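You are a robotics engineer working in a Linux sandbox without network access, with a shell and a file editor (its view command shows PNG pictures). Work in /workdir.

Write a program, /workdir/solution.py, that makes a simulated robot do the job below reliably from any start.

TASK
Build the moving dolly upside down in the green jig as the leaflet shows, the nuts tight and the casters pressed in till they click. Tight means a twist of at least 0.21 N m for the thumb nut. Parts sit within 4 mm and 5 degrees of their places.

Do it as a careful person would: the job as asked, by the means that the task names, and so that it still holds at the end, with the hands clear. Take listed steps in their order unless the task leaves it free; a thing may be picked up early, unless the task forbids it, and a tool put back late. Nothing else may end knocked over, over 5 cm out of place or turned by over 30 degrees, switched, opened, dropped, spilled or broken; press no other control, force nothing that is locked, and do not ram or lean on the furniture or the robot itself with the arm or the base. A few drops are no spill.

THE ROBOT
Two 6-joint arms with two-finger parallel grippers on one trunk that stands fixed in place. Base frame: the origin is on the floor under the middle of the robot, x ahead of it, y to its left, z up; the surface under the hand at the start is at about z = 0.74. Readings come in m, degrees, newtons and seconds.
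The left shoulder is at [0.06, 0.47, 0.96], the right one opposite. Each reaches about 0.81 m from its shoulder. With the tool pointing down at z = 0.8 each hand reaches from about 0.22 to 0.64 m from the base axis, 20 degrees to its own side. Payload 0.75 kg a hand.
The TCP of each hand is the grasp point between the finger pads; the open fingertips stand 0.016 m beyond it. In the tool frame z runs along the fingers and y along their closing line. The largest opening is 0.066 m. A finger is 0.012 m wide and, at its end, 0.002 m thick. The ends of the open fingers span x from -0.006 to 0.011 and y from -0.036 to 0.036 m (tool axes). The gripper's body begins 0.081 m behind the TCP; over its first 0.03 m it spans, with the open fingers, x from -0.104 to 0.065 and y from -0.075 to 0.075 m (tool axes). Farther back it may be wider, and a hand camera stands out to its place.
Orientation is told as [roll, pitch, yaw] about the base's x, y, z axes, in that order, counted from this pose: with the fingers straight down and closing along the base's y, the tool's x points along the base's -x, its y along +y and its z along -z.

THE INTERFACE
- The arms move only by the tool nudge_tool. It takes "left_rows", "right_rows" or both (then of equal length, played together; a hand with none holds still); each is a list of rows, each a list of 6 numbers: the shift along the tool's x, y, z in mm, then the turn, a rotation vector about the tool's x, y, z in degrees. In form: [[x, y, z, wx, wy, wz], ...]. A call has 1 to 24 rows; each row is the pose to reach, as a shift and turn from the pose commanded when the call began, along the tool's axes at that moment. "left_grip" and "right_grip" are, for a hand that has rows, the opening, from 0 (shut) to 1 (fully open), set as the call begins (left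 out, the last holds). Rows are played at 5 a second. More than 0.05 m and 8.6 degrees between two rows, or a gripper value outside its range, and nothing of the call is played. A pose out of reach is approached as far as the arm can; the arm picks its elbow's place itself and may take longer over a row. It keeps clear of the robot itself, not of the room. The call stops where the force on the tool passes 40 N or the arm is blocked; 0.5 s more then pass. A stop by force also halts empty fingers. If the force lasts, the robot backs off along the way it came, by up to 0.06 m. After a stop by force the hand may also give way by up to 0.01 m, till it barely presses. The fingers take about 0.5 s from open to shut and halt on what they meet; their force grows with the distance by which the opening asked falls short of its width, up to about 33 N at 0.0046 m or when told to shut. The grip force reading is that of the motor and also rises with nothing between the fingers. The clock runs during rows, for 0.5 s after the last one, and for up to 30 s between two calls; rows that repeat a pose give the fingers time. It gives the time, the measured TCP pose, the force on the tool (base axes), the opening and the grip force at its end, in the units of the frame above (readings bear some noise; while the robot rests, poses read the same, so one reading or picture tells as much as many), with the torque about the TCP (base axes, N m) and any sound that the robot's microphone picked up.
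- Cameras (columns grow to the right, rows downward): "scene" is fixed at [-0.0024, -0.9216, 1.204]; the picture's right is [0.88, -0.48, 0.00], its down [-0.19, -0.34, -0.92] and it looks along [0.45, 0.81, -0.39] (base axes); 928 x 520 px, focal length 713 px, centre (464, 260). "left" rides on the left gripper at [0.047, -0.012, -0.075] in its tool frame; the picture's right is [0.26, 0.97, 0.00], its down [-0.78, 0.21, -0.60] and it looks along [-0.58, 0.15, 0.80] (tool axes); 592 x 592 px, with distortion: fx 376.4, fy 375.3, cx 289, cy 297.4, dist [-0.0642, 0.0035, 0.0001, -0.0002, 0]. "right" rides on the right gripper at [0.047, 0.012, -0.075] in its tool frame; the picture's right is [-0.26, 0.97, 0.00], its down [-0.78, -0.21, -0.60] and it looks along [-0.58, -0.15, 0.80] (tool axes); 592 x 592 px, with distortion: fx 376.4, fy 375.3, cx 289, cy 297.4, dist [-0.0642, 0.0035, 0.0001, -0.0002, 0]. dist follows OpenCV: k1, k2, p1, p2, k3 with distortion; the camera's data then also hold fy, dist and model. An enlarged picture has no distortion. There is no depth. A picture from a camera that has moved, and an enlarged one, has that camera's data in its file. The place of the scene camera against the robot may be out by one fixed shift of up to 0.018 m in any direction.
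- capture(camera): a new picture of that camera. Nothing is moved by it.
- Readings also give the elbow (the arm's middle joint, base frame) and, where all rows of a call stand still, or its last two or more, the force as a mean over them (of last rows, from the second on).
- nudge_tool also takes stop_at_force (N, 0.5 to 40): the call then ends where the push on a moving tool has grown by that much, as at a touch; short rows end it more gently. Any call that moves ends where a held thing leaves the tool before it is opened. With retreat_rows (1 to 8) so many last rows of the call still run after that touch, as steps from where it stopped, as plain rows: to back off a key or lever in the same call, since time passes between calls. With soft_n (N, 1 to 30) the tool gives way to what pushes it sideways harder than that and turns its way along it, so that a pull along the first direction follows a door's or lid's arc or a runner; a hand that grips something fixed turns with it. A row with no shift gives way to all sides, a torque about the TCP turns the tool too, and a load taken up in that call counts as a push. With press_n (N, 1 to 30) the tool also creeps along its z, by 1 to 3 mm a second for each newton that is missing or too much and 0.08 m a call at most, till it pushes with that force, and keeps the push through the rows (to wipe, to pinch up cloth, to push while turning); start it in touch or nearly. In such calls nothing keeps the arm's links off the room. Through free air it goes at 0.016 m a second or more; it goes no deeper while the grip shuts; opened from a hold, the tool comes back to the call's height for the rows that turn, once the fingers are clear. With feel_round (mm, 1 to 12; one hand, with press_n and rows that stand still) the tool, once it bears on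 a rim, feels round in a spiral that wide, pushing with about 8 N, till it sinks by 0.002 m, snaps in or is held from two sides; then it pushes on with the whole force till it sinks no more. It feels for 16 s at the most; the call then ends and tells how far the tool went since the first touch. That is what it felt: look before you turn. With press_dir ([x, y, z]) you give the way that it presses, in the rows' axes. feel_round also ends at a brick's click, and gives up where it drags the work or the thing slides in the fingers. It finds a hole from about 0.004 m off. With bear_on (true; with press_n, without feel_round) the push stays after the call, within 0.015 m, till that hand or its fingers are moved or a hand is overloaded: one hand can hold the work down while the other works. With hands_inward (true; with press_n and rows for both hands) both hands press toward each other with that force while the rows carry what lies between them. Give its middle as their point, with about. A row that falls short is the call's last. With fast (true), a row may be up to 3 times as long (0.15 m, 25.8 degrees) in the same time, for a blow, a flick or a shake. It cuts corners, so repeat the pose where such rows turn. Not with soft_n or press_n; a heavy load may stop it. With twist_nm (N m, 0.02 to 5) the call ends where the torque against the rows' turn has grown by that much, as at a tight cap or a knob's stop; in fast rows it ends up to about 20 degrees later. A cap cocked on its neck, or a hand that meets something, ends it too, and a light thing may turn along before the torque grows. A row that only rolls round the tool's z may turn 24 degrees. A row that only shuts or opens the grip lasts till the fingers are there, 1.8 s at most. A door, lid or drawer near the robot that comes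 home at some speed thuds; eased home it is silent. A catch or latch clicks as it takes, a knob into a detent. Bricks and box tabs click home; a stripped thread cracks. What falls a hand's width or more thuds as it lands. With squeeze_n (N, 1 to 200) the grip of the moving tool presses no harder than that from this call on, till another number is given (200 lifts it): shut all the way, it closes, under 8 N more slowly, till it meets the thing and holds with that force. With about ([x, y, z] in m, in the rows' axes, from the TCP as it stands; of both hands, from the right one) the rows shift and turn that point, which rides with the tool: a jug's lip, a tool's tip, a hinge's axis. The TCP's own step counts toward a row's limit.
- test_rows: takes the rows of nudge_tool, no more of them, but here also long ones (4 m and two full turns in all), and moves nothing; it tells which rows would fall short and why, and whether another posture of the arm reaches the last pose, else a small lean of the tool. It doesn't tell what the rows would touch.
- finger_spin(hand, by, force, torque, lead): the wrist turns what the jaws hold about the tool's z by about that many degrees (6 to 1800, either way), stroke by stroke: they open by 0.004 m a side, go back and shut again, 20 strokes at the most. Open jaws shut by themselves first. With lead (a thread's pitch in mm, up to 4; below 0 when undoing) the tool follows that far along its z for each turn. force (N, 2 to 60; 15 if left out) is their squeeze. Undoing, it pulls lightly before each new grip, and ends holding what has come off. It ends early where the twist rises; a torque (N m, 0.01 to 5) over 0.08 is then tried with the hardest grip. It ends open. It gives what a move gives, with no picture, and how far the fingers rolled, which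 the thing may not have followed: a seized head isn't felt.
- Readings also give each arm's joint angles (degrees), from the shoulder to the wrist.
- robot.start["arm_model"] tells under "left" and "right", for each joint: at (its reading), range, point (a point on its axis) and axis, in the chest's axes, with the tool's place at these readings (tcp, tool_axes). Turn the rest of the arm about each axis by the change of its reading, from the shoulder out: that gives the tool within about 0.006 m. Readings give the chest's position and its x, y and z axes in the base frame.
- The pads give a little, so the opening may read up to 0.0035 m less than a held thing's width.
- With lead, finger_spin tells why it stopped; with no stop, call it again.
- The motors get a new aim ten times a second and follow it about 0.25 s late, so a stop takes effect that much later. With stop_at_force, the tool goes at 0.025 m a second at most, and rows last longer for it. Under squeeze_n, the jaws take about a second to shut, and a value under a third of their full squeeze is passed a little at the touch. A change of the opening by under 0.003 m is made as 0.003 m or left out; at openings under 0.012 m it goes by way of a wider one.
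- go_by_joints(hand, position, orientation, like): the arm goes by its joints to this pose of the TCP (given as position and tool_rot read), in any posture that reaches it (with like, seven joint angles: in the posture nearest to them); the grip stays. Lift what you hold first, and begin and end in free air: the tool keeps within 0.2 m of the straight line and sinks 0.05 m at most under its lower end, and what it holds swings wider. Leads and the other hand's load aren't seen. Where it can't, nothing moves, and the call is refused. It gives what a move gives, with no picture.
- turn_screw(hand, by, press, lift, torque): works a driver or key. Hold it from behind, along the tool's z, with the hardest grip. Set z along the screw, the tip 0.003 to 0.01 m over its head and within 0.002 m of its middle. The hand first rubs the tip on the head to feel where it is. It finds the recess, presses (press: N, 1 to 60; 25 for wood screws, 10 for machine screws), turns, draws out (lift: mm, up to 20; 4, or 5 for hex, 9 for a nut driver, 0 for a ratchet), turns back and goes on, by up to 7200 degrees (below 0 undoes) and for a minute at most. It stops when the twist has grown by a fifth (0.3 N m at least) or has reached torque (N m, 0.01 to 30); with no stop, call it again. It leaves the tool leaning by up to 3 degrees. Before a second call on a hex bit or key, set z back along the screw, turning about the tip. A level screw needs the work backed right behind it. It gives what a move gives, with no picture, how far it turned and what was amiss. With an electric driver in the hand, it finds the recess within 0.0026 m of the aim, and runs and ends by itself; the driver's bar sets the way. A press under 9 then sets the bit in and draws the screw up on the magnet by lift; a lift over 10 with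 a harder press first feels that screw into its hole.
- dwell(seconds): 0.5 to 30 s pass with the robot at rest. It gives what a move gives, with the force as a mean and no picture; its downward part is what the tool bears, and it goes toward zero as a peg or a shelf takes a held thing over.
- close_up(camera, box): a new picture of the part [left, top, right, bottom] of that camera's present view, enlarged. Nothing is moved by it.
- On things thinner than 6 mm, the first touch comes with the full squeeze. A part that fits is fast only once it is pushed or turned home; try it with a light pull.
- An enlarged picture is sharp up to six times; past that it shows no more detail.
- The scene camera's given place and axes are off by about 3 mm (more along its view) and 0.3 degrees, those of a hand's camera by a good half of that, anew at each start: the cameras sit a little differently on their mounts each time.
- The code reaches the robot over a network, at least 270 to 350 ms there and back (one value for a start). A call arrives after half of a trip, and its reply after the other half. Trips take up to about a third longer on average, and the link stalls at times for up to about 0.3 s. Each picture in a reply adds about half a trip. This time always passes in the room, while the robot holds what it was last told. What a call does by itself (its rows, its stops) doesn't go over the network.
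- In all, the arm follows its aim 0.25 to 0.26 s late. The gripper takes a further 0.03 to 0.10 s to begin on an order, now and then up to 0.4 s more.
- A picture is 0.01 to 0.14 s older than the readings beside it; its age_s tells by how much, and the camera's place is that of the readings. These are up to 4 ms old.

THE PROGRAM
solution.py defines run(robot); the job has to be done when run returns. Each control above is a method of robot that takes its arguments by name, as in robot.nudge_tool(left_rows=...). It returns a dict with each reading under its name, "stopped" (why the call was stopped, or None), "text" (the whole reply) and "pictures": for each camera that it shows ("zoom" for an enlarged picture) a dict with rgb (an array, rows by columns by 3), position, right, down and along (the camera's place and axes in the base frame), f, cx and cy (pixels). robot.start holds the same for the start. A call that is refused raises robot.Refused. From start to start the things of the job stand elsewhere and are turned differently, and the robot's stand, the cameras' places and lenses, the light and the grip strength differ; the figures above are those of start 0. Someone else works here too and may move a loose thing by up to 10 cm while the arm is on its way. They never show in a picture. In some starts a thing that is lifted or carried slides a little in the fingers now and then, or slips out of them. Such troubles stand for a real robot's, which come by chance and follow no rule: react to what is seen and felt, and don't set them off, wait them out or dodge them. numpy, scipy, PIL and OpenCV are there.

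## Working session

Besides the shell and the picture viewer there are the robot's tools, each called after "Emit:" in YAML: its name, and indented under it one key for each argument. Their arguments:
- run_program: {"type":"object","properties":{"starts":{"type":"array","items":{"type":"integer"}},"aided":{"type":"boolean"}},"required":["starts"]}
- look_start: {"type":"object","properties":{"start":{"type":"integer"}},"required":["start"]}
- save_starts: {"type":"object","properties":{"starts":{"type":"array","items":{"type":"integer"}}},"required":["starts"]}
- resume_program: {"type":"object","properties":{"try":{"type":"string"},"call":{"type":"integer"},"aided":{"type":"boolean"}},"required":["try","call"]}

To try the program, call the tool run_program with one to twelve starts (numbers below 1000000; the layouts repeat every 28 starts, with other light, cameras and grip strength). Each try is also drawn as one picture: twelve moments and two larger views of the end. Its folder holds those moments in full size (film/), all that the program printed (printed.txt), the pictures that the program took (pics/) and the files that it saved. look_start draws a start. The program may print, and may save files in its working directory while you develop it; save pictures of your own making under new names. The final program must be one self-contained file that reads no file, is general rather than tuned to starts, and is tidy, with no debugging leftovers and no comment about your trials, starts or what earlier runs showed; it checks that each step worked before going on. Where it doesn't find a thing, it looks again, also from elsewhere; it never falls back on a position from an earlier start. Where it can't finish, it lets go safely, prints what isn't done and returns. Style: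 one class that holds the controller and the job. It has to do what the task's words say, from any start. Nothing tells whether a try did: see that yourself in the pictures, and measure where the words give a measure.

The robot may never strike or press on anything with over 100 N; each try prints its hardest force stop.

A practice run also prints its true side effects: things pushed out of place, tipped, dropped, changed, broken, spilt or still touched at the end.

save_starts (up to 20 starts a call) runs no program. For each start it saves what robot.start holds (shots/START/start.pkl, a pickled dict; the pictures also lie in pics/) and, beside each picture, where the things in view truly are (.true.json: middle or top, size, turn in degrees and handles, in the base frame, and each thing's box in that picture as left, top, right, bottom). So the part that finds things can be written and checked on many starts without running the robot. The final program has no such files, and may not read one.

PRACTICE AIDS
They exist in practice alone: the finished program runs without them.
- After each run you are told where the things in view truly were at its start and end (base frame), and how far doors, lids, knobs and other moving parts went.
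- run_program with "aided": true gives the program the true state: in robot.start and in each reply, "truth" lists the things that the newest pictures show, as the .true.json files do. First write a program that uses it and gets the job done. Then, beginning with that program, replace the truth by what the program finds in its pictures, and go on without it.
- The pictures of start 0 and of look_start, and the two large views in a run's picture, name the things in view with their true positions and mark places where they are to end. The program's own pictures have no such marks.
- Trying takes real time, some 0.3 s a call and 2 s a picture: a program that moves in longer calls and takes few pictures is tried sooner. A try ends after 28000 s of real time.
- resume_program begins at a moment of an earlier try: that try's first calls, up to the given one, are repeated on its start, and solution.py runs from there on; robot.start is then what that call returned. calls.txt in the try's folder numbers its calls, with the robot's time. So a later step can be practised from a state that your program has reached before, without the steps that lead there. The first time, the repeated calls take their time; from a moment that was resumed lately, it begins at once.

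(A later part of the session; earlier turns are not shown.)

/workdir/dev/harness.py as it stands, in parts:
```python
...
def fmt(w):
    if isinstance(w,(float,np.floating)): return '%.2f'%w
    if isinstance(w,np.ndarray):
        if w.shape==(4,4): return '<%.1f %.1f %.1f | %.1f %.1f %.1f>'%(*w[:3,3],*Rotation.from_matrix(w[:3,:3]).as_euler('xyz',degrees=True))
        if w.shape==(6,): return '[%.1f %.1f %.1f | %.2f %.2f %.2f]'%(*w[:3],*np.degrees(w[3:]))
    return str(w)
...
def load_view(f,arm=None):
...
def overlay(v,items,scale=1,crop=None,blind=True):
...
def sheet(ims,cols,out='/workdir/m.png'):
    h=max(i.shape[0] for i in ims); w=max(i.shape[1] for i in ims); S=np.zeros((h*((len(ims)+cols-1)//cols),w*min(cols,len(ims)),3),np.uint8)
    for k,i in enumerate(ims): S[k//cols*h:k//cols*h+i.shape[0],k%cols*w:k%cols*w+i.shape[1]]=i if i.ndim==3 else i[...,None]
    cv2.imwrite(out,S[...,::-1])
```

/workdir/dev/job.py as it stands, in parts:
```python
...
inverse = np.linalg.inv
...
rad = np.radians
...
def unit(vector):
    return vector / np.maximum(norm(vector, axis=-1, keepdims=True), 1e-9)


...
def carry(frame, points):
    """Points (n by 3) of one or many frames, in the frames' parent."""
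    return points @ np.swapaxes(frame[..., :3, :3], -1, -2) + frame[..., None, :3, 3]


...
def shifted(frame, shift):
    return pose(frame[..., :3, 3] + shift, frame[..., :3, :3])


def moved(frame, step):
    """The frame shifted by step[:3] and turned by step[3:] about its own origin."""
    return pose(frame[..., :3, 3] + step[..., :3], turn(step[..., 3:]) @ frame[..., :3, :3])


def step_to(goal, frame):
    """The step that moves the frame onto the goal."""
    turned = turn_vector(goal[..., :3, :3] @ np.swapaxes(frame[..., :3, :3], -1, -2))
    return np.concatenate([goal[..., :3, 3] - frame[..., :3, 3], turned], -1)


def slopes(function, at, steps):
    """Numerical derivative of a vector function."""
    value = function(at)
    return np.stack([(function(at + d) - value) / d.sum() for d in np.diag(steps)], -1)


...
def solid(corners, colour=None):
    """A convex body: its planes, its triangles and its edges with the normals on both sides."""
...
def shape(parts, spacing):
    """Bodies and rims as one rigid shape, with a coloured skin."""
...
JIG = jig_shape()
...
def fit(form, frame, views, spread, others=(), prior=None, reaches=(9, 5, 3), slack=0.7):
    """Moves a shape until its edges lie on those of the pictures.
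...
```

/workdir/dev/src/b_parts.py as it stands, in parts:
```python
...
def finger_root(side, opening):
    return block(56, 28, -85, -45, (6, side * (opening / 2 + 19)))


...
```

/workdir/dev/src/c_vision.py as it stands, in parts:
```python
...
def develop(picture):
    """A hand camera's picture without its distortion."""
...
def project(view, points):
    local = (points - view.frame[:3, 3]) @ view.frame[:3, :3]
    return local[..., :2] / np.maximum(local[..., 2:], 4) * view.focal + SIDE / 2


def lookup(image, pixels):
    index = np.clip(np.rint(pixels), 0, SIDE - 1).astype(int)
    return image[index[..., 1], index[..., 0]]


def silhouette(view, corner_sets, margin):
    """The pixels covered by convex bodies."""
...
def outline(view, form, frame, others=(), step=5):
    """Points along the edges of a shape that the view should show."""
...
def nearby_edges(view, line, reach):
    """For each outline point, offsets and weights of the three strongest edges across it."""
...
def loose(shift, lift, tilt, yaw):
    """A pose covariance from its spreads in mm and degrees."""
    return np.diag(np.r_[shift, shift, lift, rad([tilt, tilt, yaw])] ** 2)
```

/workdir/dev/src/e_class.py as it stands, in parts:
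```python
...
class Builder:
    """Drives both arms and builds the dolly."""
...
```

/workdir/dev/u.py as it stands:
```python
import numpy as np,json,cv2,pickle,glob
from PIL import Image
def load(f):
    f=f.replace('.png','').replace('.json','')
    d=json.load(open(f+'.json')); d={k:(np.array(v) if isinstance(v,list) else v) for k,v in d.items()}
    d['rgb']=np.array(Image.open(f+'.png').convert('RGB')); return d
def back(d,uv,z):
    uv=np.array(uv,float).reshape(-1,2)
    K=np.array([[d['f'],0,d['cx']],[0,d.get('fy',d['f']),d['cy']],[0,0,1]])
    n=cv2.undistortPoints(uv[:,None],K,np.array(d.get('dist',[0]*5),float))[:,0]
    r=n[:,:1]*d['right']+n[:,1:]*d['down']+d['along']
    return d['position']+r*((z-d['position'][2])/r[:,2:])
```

Emit:
run_program:
  starts: [0,7]

```text
start 0: the program ran to its end; ended at 160 s after 81 calls; force stops 0; side effects: none; picture: runs/010_start0/film.png
truly, at the start (base frame, m): middle slat middle [0.624, -0.06, 0.759], turned 1.0 degrees; carpeted rail middle [0.405, -0.306, 0.767], turned -90.0 degrees; long board middle [0.455, 0.131, 0.749], turned -2.0 degrees; carpeted rail middle [0.486, 0.363, 0.767], turned 132.0 degrees; long board middle [0.465, 0.214, 0.749], turned 1.0 degrees; washer middle [0.377, -0.494, 0.753], turned -87.0 degrees; washer middle [0.42, -0.493, 0.757], turned -90.0 degrees; washer middle [0.48, -0.493, 0.757], turned -90.0 degrees; washer middle [0.54, -0.493, 0.757], turned -90.0 degrees; thumb nut middle [0.28, -0.166, 0.747], turned -126.0 degrees; caster middle [0.276, -0.386, 0.755], turned -15.0 degrees; thumb nut middle [0.717, -0.346, 0.747], turned -111.0 degrees; caster middle [0.407, -0.217, 0.771], turned 116.0 degrees; thumb nut middle [0.267,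 -0.259, 0.747], turned 3.0 degrees; caster middle [0.602, -0.494, 0.755], turned 164.0 degrees; thumb nut middle [0.642, -0.36, 0.747], turned 75.0 degrees
truly, at the end (base frame, m): middle slat middle [0.624, -0.06, 0.759], turned 1.0 degrees; carpeted rail middle [0.405, -0.306, 0.767], turned -90.0 degrees; long board middle [0.455, 0.131, 0.749], turned -2.0 degrees; carpeted rail middle [0.486, 0.363, 0.767], turned 132.0 degrees; long board middle [0.465, 0.214, 0.749], turned 1.0 degrees; washer middle [0.377, -0.494, 0.753], turned -87.0 degrees; washer middle [0.42, -0.493, 0.757], turned -90.0 degrees; washer middle [0.48, -0.493, 0.757], turned -90.0 degrees; washer middle [0.54, -0.493, 0.757], turned -90.0 degrees; thumb nut middle [0.28, -0.166, 0.747], turned -126.0 degrees; caster middle [0.276, -0.386, 0.755], turned -15.0 degrees; thumb nut middle [0.717, -0.346, 0.747], turned -111.0 degrees; caster middle [0.407, -0.217, 0.771], turned 116.0 degrees; thumb nut middle [0.267, -0.259, 0.747], turned 3.0 degrees; caster middle [0.602, -0.494, 0.755], turned 164.0 degrees; thumb nut middle [0.642, -0.36, 0.747], turned 75.0 degrees

start 7: the program ran to its end; ended at 169 s after 81 calls; force stops 0; side effects: none; picture: runs/010_start7/film.png
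truly, at the start (base frame, m): middle slat middle [0.596, -0.033, 0.759], turned 2.0 degrees; carpeted rail middle [0.375, -0.302, 0.767], turned -83.0 degrees; long board middle [0.433, 0.144, 0.749], turned 3.0 degrees; carpeted rail middle [0.5, 0.34, 0.767], turned 87.0 degrees; long board middle [0.551, 0.252, 0.749], turned 2.0 degrees; washer middle [0.376, -0.497, 0.753], turned -97.0 degrees; washer middle [0.42, -0.493, 0.757], turned -90.0 degrees; washer middle [0.48, -0.493, 0.757], turned -90.0 degrees; washer middle [0.54, -0.493, 0.757], turned -90.0 degrees; thumb nut middle [0.561, -0.454, 0.747], turned -36.0 degrees; caster middle [0.306, -0.507, 0.756], turned 158.0 degrees; thumb nut middle [0.455, -0.46, 0.747], turned 100.0 degrees; caster middle [0.554, -0.262, 0.755], turned 69.0 degrees; thumb nut middle [0.57, -0.529, 0.747], turned 174.0 degrees; caster middle [0.351, -0.45, 0.76], turned -141.0 degrees; thumb nut middle [0.559, -0.33, 0.747], turned 60.0 degrees
truly, at the end (base frame, m): middle slat middle [0.596, -0.033, 0.759], turned 2.0 degrees; carpeted rail middle [0.375, -0.302, 0.767], turned -83.0 degrees; long board middle [0.433, 0.144, 0.749], turned 3.0 degrees; carpeted rail middle [0.5, 0.34, 0.767], turned 87.0 degrees; long board middle [0.551, 0.252, 0.749], turned 2.0 degrees; washer middle [0.376, -0.497, 0.753], turned -97.0 degrees; washer middle [0.42, -0.493, 0.757], turned -90.0 degrees; washer middle [0.48, -0.493, 0.757], turned -90.0 degrees; washer middle [0.54, -0.493, 0.757], turned -90.0 degrees; thumb nut middle [0.561, -0.454, 0.747], turned -36.0 degrees; caster middle [0.306, -0.507, 0.756], turned 158.0 degrees; thumb nut middle [0.455, -0.46, 0.747], turned 100.0 degrees; caster middle [0.554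, -0.262, 0.755], turned 69.0 degrees; thumb nut middle [0.57, -0.529, 0.747], turned 174.0 degrees; caster middle [0.351, -0.45, 0.76], turned -141.0 degrees; thumb nut middle [0.559, -0.33, 0.747], turned 60.0 degrees
```

```bash
cd /workdir; cut -c1-150 runs/010_start0/log.txt; grep jig runs/010_start7/log.txt | cut -c1-150; cat > dev/show.py <<'E'
import sys,glob; sys.path.insert(0,'/workdir/dev')
from harness import *
run=sys.argv[1]; a,b=int(sys.argv[2]),int(sys.argv[3]); sc=float(sys.argv[4]); cols=int(sys.argv[5])
arms={x.name:x for x in pickle.load(open(f'runs/{run}/arms.pkl','rb'))}
ims=[]
for f in sorted(glob.glob(f'runs/{run}/v*.pkl'))[a:b]:
    v=load_view(f); v=load_view(f,arms[v.arm]); ims.append(overlay(v,[(JIG,np.eye(4))],sc))
sheet(ims,cols)
E
python3 dev/show.py 010_start0 0 21 0.42 7
```

```text
   5    8.8 c1 jig 0.66 491 [-6.7 -59.6 2.6 | 1.60 -0.75 -0.70] [-2.7 -56.4 -1.5 | 2.07 -1.33 0.37]
   5    8.8 c1 adjust [0.02]
   7   12.4 c2 jig 0.67 539 [-0.5 1.6 -0.6 | -0.03 0.05 -0.04] [-0.4 -0.9 0.4 | 0.12 -0.03 0.00]
   7   12.4 c2 adjust [0.1  0.07]
   9   18.4 c2 jig 0.66 513 [0.3 -2.7 1.9 | 0.01 0.25 -0.19] [0.7 -3.6 2.0 | 0.23 -0.05 -0.24]
   9   18.4 c2 adjust [0.29 0.14 0.13]
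  11   22.1 c2 jig 0.62 411 [0.0 0.0 0.0 | 0.00 0.00 0.00] [0.1 -1.2 0.2 | 0.14 -0.02 -0.02]
  11   22.1 c2 adjust [0.34 0.28 0.27 0.39]
  14   31.9 c3 jig 0.65 555 [0.0 0.0 0.0 | 0.00 0.00 0.00] [0.8 0.5 0.2 | -0.10 -0.04 -0.01]
  14   31.9 c3 adjust [0.35 0.27 0.15 0.49 0.32]
  16   35.5 c3 jig 0.61 535 [0.0 0.0 0.0 | 0.00 0.00 0.00] [0.1 -0.3 0.9 | 0.05 0.20 0.02]
  16   35.5 c3 adjust [0.6 0.4 0.4 | 33.01 25.36 31.45]
  18   39.2 c3 jig 0.64 623 [0.0 0.0 0.0 | 0.00 0.00 0.00] [0.1 0.4 0.9 | 0.04 -0.07 -0.04]
  18   39.2 c3 adjust [0.55 0.33 0.53 0.68 0.62 0.51 0.51]
  21   47.1 c3 jig 0.62 644 [0.0 0.0 0.0 | 0.00 0.00 0.00] [-1.1 1.3 0.4 | 0.18 0.01 0.10]
  21   47.1 c3 adjust [0.73 0.34 0.61 0.5  0.53 0.88 0.7  0.5 ]
  50   95.3 c5 jig 0.70 498 [-7.1 1.0 -9.3 | 0.77 1.86 0.05] [-9.5 3.8 -7.3 | 0.12 2.98 -1.25]
  50   95.3 c5 adjust [0.02]
  52   98.8 c6 jig 0.67 494 [2.5 6.8 2.2 | -0.23 -0.54 0.09] [2.5 2.0 1.2 | -0.07 -0.05 -0.05]
  52   98.8 c6 adjust [0.24 0.26]
  54  104.7 c7 jig 0.66 500 [0.1 1.9 0.8 | -0.06 -0.24 0.19] [0.0 -0.7 -0.1 | 0.05 -0.43 0.18]
  54  104.7 c7 adjust [0.16 0.3  0.16]
  56  108.4 c7 jig 0.66 392 [0.0 0.0 0.0 | 0.00 0.00 0.00] [-0.2 0.8 -0.4 | -0.23 -0.06 -0.07]
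  56  108.4 c7 adjust [0.17 0.5  0.41 0.46]
  59  118.6 c7 jig 0.64 596 [0.0 0.0 0.0 | 0.00 0.00 0.00] [-0.0 0.1 -0.4 | -0.11 0.08 0.03]
  59  118.6 c7 adjust [0.23 0.62 0.45 0.44 0.43]
  61  122.2 c7 jig 0.64 643 [0.0 0.0 0.0 | 0.00 0.00 0.00] [0.1 -0.5 0.2 | -0.00 0.08 0.04]
  61  122.2 c7 adjust [0.3 0.6 0.5 | 28.80 26.88 17.98]
  63  125.8 c8 jig 0.58 778 [0.0 0.0 0.0 | 0.00 0.00 0.00] [0.0 0.1 0.6 | 0.09 0.06 0.12]
  63  125.8 c8 adjust [0.39 0.57 0.66 0.61 0.45 0.24 0.61]
  66  134.4 c8 jig 0.62 656 [0.0 0.0 0.0 | 0.00 0.00 0.00] [-0.1 0.1 0.0 | 0.07 0.07 0.02]
  66  134.4 c8 adjust [0.39 0.59 0.63 0.64 0.49 0.25 0.61 0.2 ]
   5    9.3 c1 jig 0.61 492 [-1.6 -74.8 6.3 | -1.41 -0.60 3.14] [2.1 -72.3 1.7 | -1.23 -1.02 4.72]
   7   12.9 c2 jig 0.61 498 [-3.7 -1.5 -0.4 | 0.18 0.09 -0.01] [-4.4 -4.6 0.7 | 0.46 0.01 -0.03]
   9   18.9 c2 jig 0.58 517 [-1.3 1.1 -0.1 | -0.14 -0.13 -0.07] [-0.2 -2.3 0.2 | -0.04 -0.22 -0.08]
  11   22.6 c2 jig 0.57 387 [0.0 0.0 0.0 | 0.00 0.00 0.00] [1.0 -0.2 0.3 | 0.05 0.01 0.03]
  14   32.5 c3 jig 0.60 578 [0.0 0.0 0.0 | 0.00 0.00 0.00] [-0.7 0.6 -0.1 | -0.22 0.10 0.00]
  16   36.1 c3 jig 0.58 557 [0.0 0.0 0.0 | 0.00 0.00 0.00] [0.1 -1.4 1.0 | 0.13 0.10 -0.05]
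  18   39.8 c3 jig 0.58 638 [0.0 0.0 0.0 | 0.00 0.00 0.00] [0.3 0.0 0.1 | 0.08 -0.05 -0.10]
  21   48.3 c3 jig 0.59 639 [0.0 0.0 0.0 | 0.00 0.00 0.00] [-0.8 0.8 0.4 | 0.24 -0.01 0.27]
  50  101.7 c6 jig 0.65 513 [8.7 6.7 0.1 | 1.22 -0.58 0.34] [6.4 7.5 4.3 | 1.82 -0.73 0.32]
  52  105.1 c6 jig 0.63 488 [1.3 2.6 1.2 | -0.01 -0.17 0.05] [1.3 -1.5 0.8 | -0.19 0.12 -0.16]
  54  111.0 c7 jig 0.62 490 [0.7 3.1 -0.9 | 0.01 0.00 0.04] [0.1 1.8 -0.5 | -0.02 0.17 0.01]
  56  114.9 c7 jig 0.60 397 [0.0 0.0 0.0 | 0.00 0.00 0.00] [1.0 -0.3 0.0 | -0.30 -0.12 -0.17]
  59  125.5 c7 jig 0.58 608 [0.0 0.0 0.0 | 0.00 0.00 0.00] [-0.4 0.3 -0.9 | -0.16 0.06 0.05]
  61  129.4 c8 jig 0.63 621 [0.0 0.0 0.0 | 0.00 0.00 0.00] [0.1 -0.2 0.1 | -0.01 0.12 0.03]
  63  133.0 c8 jig 0.56 784 [0.0 0.0 0.0 | 0.00 0.00 0.00] [-0.6 0.9 0.4 | -0.04 0.03 0.11]
  66  142.6 c8 jig 0.60 627 [0.0 0.0 0.0 | 0.00 0.00 0.00] [-0.2 0.3 0.4 | -0.02 0.15 0.01]
```

View /workdir/m.png

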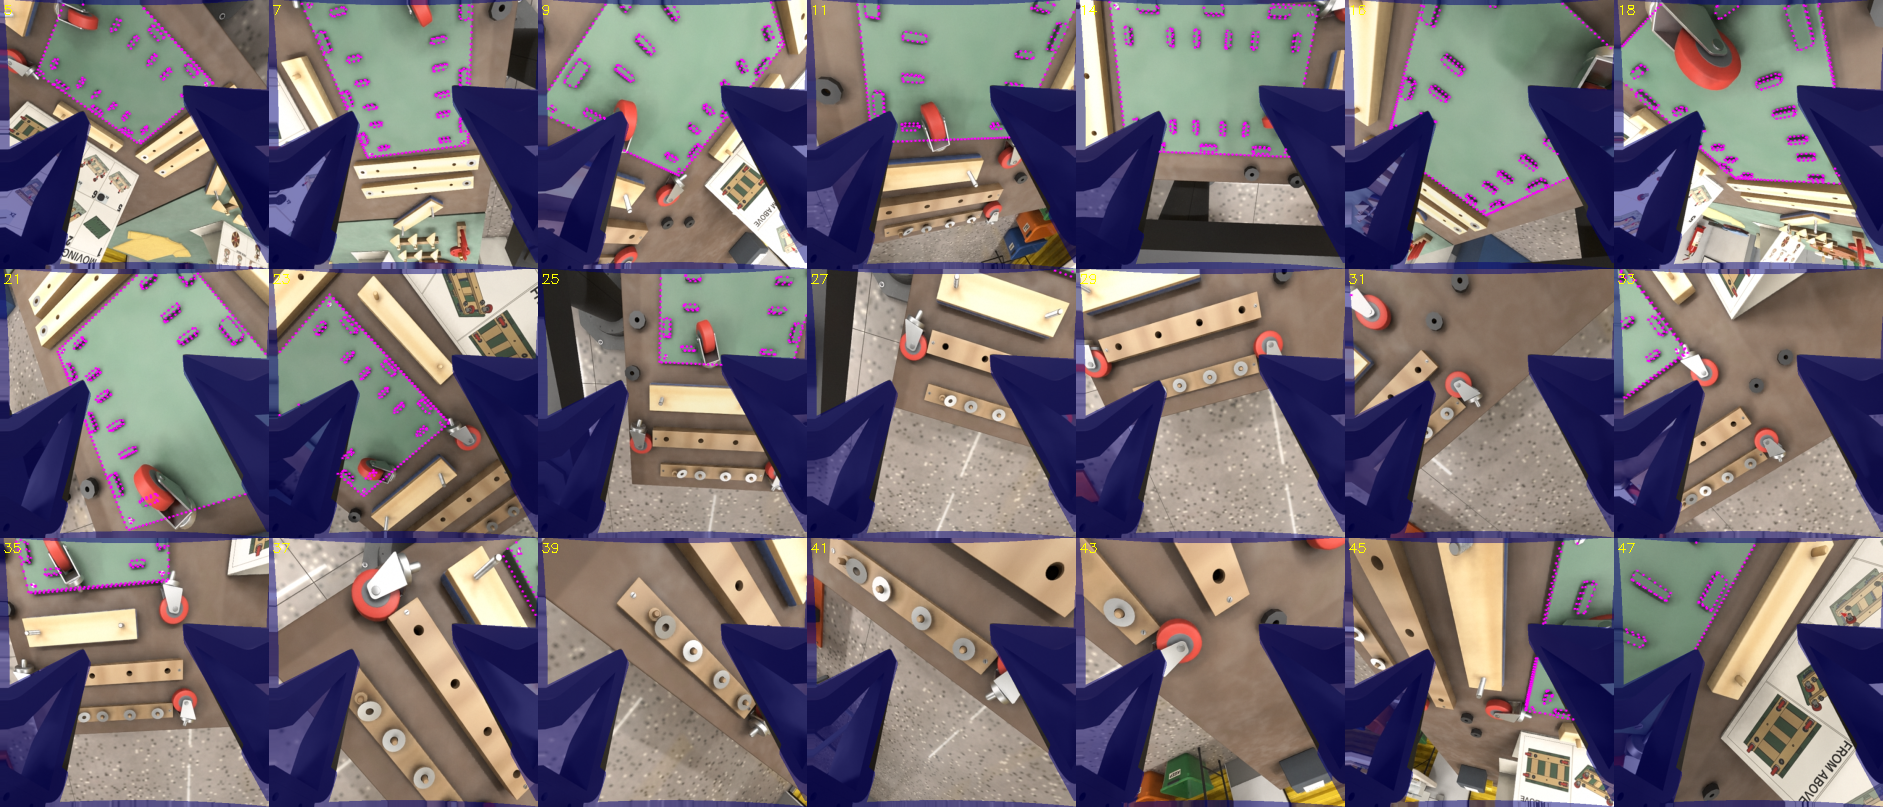

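```bash
cd /workdir && cat >> dev/harness.py <<'E'
def sharp(form,frame,v,others=(),sig=1.0):
    o=outline(v,form,frame,others,2.5); off,w=nearby_edges(v,o,4)
    return np.array([(w*np.exp(-off**2/2/sig**2)).max(1,initial=0).sum(),len(off)])
def tune(make,par,views,frames,keys,spread,steps=(1,.5,.25),others=None,priors=None):
    par=dict(par); others=others or [()]*len(views); priors=priors or list(frames)
    for st in steps:
        form=make(**par); frames=[fit(form,T,[v],spread,o,prior=P,reaches=(5,3),slack=0).frame for v,T,o,P in zip(views,frames,others,priors)]
        for k in keys:
            def sc(x):
                form=make(**{**par,k:x}); s=sum(sharp(form,T,v,o,max(1,st*1.5)) for v,T,o in zip(views,frames,others)); return s[0]/s[1]**.7
            xs=par[k]+st*np.array([0,-1,1,-2,2]); S=[sc(x) for x in xs]; par[k]=round(float(xs[np.argmax(S)]),2)
        print(par,round(max(S),3),flush=True)
    return par,frames
E
cat > dev/fing3.py <<'E'
import sys; sys.path.insert(0,'/workdir/dev')
from harness import *
def make(xa=-2.5,xb=7.5,t0=2,g0=0,xc=-16.5,xd=23,y1=5.5,y2=24,w=66):
    return shape([solid([[x,s*(w/2+y),z] for xs,ys,z in(((xa,xb),(g0,g0+t0),16),((xc,xd),(y1,y2),-45)) for x in xs for y in ys]) for s in(-1,1)],20)
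V=[]
for n in range(14):
    b=Builder(SimpleNamespace(start=pickle.load(open(f'shots/{n}/start.pkl','rb'))))
    for a in b.arms:
        v=develop(b.reading['pictures'][a.name]); v.frame=a.mount; v.n=n
        v.blind=v.outside|silhouette(v,[finger_root(s,66).corners for s in(-1,1)],10); V.append(v)
par=dict(xa=-2.5,xb=7.5,t0=2,g0=0,xc=-16.5,xd=23,y1=5.5,y2=24); sp=loose(2,2,.25,.25)
F=[fit(make(**par),np.eye(4),[v],sp,reaches=(20,12,6),slack=0).frame for v in V]
for it in range(2):
    par,F=tune(make,par,V,F,list(par),sp,steps=(1,.5,.25),priors=[np.eye(4)]*28)
    D=np.array([step_to(T,np.eye(4)) for T in F]); print(fmt(np.median(D,0)),fmt(D.std(0)))
    d=np.median(D,0)
    for k in('xa','xb','xc','xd'): par[k]+=round(d[0],1)
    F=[shifted(T,[-round(d[0],1),0,0]) for T in F]
print([round(fit(make(**par),T,[v],sp,reaches=(3,),slack=0).quality,2) for v,T in zip(V,F)])
sheet([overlay(v,[(make(**par),T)],1,blind=False) for v,T in list(zip(V,F))[6:8]],2)
E
python3 dev/fing3.py
```

```text
{'xa': -1.5, 'xb': 7.5, 't0': 2.0, 'g0': 0.0, 'xc': -18.5, 'xd': 23.0, 'y1': 5.5, 'y2': 23.0} 6.041
{'xa': -1.0, 'xb': 7.5, 't0': 2.5, 'g0': 0.0, 'xc': -19.0, 'xd': 22.5, 'y1': 5.5, 'y2': 24.0} 6.139
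{'xa': -0.5, 'xb': 7.5, 't0': 2.75, 'g0': 0.0, 'xc': -19.5, 'xd': 22.25, 'y1': 5.5, 'y2': 24.25} 6.784
[-0.9 0.3 4.2 | 0.03 0.72 0.05] [1.1 1.1 1.8 | 0.24 0.27 0.19]
{'xa': -1.4, 'xb': 6.6, 't0': 2.75, 'g0': 0.0, 'xc': -20.4, 'xd': 21.35, 'y1': 5.5, 'y2': 24.25} 7.95
{'xa': -0.9, 'xb': 6.6, 't0': 2.75, 'g0': 0.0, 'xc': -20.9, 'xd': 21.35, 'y1': 5.5, 'y2': 24.25} 7.763
{'xa': -0.9, 'xb': 6.6, 't0': 3.0, 'g0': 0.0, 'xc': -20.9, 'xd': 21.1, 'y1': 5.5, 'y2': 24.5} 7.855
[0.0 0.2 4.1 | 0.02 0.56 0.03] [1.3 1.1 1.9 | 0.12 0.19 0.16]
[np.float64(0.49), np.float64(0.47), np.float64(0.49), np.float64(0.51), np.float64(0.45), np.float64(0.58), np.float64(0.53), np.float64(0.5), np.float64(0.18), np.float64(0.47), np.float64(0.3), np.float64(0.46), np.float64(0.6), np.float64(0.47), np.float64(0.37), np.float64(0.56), np.float64(0.43), np.float64(0.48), np.float64(0.47), np.float64(0.45), np.float64(0.52), np.float64(0.19), np.float64(0.56), np.float64(0.48), np.float64(0.61), np.float64(0.5), np.float64(0.18), np.float64(0.5)]
```

View /workdir/m.png

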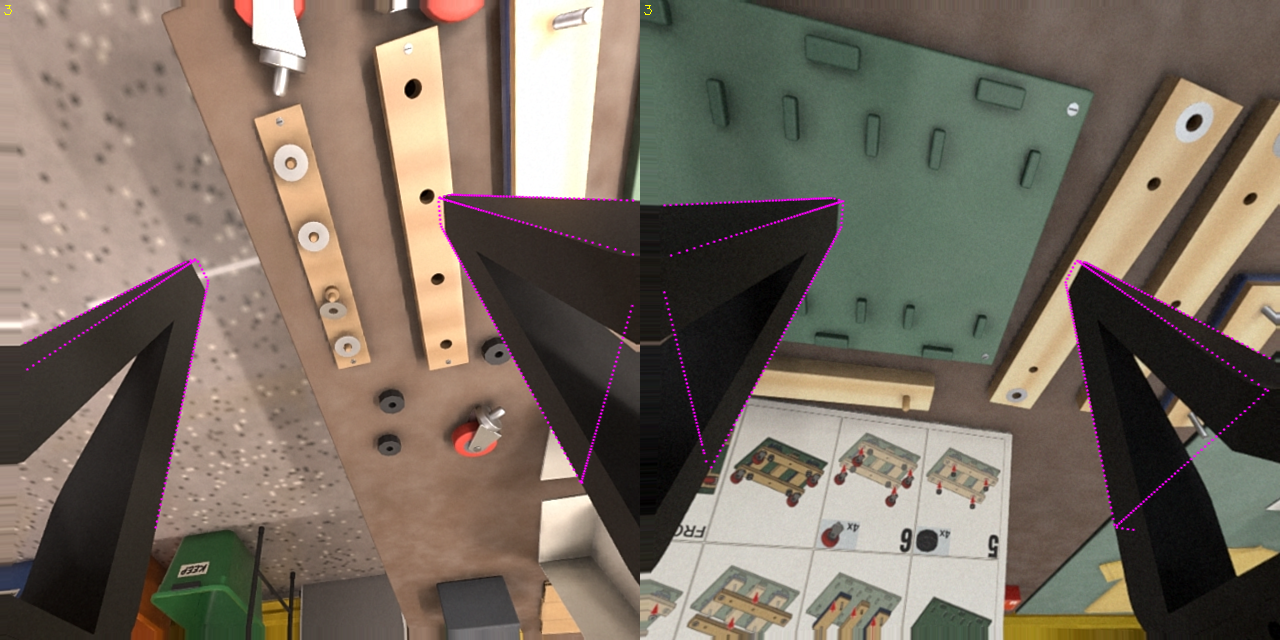

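```bash
cd /workdir && cat > dev/fing4.py <<'E'
import sys; sys.path.insert(0,'/workdir/dev')
from harness import *
from u import load
from scipy.optimize import least_squares
V=[]
for n in range(14):
    b=Builder(SimpleNamespace(start=pickle.load(open(f'shots/{n}/start.pkl','rb'))))
    for a in b.arms:
        v=develop(b.reading['pictures'][a.name]); v.frame=a.mount; v.n=n; v.w=66; v.k=len(V); V.append(v)
for n,w in((13,66),(15,49.5),(17,29.7)):
    v=develop(load(f'runs/006_start6/pics/{n:03d}_right')); v.frame=V[12].frame; v.n=n; v.w=w; v.k=12; V.append(v)
# xa xb g0 t0 xc xd y1 y2 ztip
def lines(p,w):
    xa,xb,g0,t0,xc,xd,y1,y2,zt=p; L=[]
    for s in(-1,1):
        P=lambda x,y,z:[x,s*(w/2+y),z]
        L+=[(P(xb,g0+t0,zt),P(xd,y2,-45),.05,.75),(P(xb,g0,zt),P(xa,g0,zt),.2,.8),(P(xa,g0,zt),P(xc,y1,-45),.05,.9)]
    return L
p=np.array([-1,8.5,0,1,-19,22,5.5,24,14.]); D=np.zeros((28,6)); sg=np.r_[1.7,1.7,1.7,rad([.17]*3)]
for reach in(18,10,5,4):
    obs=[]
    for v in V:
        T=moved(np.eye(4),D[v.k]); O=[]
        for a,b,s0,s1 in lines(p,v.w):
            e=project(v,carry(T,np.array([a,b]))); uv=project(v,carry(T,np.array(a)+np.linspace(s0,s1,14)[:,None]*(np.array(b)-a))); d=unit(e[1]-e[0]); n=np.tile(d[::-1]*[1,-1],(14,1))
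            s=np.arange(-reach,reach+.1,.25); q=(uv[:,None]+n[:,None]*s[:,None]).astype(np.float32); g=cv2.remap(v.tone.mean(2),q,None,cv2.INTER_CUBIC)
            if np.median(g[:,:8])>np.median(g[:,-8:]): g=g[:,::-1]; s=s[::-1]
            dark=np.median(g[:,:8]); i=np.argmax(g>dark+22,1); gg=g[:,4:]-g[:,:-4]; off=[]
            for k in range(14):
                lo=max(i[k]-8,0); j=lo+np.argmax(gg[k,lo:lo+14]); off.append(s[j+2])
            pts=uv+n*np.array(off)[:,None]; O.append(pts[(i>0)&~lookup(v.outside,pts)&((np.abs(pts-320)<300).all(1))])
        obs.append(O)
    def rv(p,d,v,O):
        T=moved(np.eye(4),d); E=project(v,carry(T,np.array([l[:2] for l in lines(p,v.w)]).reshape(-1,3))).reshape(-1,2,2)
        return np.concatenate([(pts-e[0])@(unit(e[1]-e[0])[::-1]*[1,-1]) for e,pts in zip(E,O)])
    for it in range(6):
        n=9+168; H=np.zeros((n,n)); g=np.zeros(n); R=[]
        for v,O in zip(V,obs):
            x=np.r_[p,D[v.k]]; f=lambda x:rv(x[:9],x[9:],v,O); r=f(x); J=slopes(f,x,[1e-3]*12+[1e-5]*3); w=1/(1+(r/(reach/8))**2)/2; idx=np.r_[np.arange(9),9+6*v.k+np.arange(6)]
            H[np.ix_(idx,idx)]+=J.T@(J*w[:,None]); g[idx]-=J.T@(w*r); R.append(np.median(np.abs(r)))
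        H[9:,9:]+=np.diag(np.tile(sg**-2,28)); g[9:]-=(D/sg**2).ravel(); H[:9,:9]+=np.eye(9)*.05
        s=np.linalg.solve(H,g); p=p+s[:9]; D=D+s[9:].reshape(-1,6)
    print(p,fmt(D.mean(0)),fmt(D.std(0)),np.median(R).round(2),np.max(R).round(2))
print(np.sqrt(np.diag(inverse(H)))[:15]); print(fmt(D[0]),fmt(D[1]),fmt(D[14]),fmt(D[15]))
for run in('010_start0','010_start7'):
    for a in pickle.load(open(f'runs/{run}/arms.pkl','rb')):
        print(fmt(step_to(a.mount@inverse(moved(a.mount,a.errors[20:])),np.eye(4))),np.sqrt(np.diag(a.doubt))[20:23],'len',a.errors[18:20],'flex',np.degrees(a.errors[13:17]),'base',fmt(a.errors[:6]))
E
python3 dev/fing4.py
```

```text
[ -1.92   7.72   0.37   2.99 -24.23  20.34   6.58  28.99  16.4 ] [-0.0 0.1 -0.0 | 0.03 -0.00 -0.01] [1.7 0.9 1.7 | 0.09 0.05 0.10] 0.17 0.74
[ -1.84   7.77   0.27   3.15 -23.73  20.42   6.28  28.73  16.21] [-0.0 0.1 -0.0 | 0.03 0.00 -0.00] [1.7 1.0 1.7 | 0.07 0.04 0.10] 0.15 0.53
[ -1.79   7.8    0.23   3.23 -23.76  20.39   6.3   28.83  16.07] [-0.0 0.1 -0.0 | 0.03 0.00 -0.01] [1.7 1.0 1.7 | 0.08 0.03 0.10] 0.17 0.55
[ -1.77   7.79   0.22   3.31 -23.71  20.41   6.28  28.76  16.04] [-0.0 0.1 -0.0 | 0.03 0.00 -0.01] [1.7 1.0 1.7 | 0.07 0.03 0.10] 0.2 0.52
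[0.35 0.38 0.1  0.65 0.46 0.42 0.16 0.91 0.42 0.33 0.08 0.37 0.   0.   0.  ]
[-0.4 -0.3 3.6 | -0.10 0.01 0.08] [1.7 1.3 0.6 | -0.01 -0.02 -0.02] [-1.3 1.1 -0.7 | 0.01 -0.05 -0.02] [0.3 -0.3 -4.1 | 0.00 -0.01 -0.00]
[-1.1 -0.9 2.7 | -0.10 0.07 0.00] [0.23 0.29 0.93] len [-0.74  1.01] flex [-0.28  0.25  0.19  0.  ] base [14.4 76.1 2.4 | 0.03 0.24 0.12]
[1.3 -0.1 1.9 | -0.00 -0.04 0.01] [0.25 0.27 0.82] len [-0.15  0.37] flex [-0.12  0.01 -0.11  0.01] base [3.3 74.6 -0.3 | 0.18 0.06 -0.79]
[-0.4 0.7 -1.3 | -0.10 -0.19 -0.02] [0.23 0.29 0.91] len [0.17 0.69] flex [-0.24  0.1  -0.1  -0.06] base [2.2 74.6 1.0 | 0.05 0.12 -0.42]
[0.9 -0.2 -1.9 | -0.11 0.22 -0.00] [0.26 0.27 0.81] len [-0.22 -0.58] flex [-0.21 -0.02 -0.1   0.03] base [1.0 78.1 -0.2 | -0.02 0.08 0.40]
```

```bash
cd /workdir && python3 - <<'E'
import sys,glob; sys.path.insert(0,'/workdir/dev')
from harness import *
L=lambda r,n:load_view(f'runs/010_start{r}/v{n:04d}.pkl')
sheet([overlay(L(0,37),[],2,(170,0,280),False),overlay(L(0,18),[],1.75,(10,0,320),False),overlay(L(0,39),[],2,(170,80,280),False),overlay(L(0,41),[],2,(20,0,280),False),overlay(L(0,45),[],2,(200,160,280),False),overlay(L(0,21),[],2,(250,360,280),False)],3)
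E
```

```text
(no output)
```

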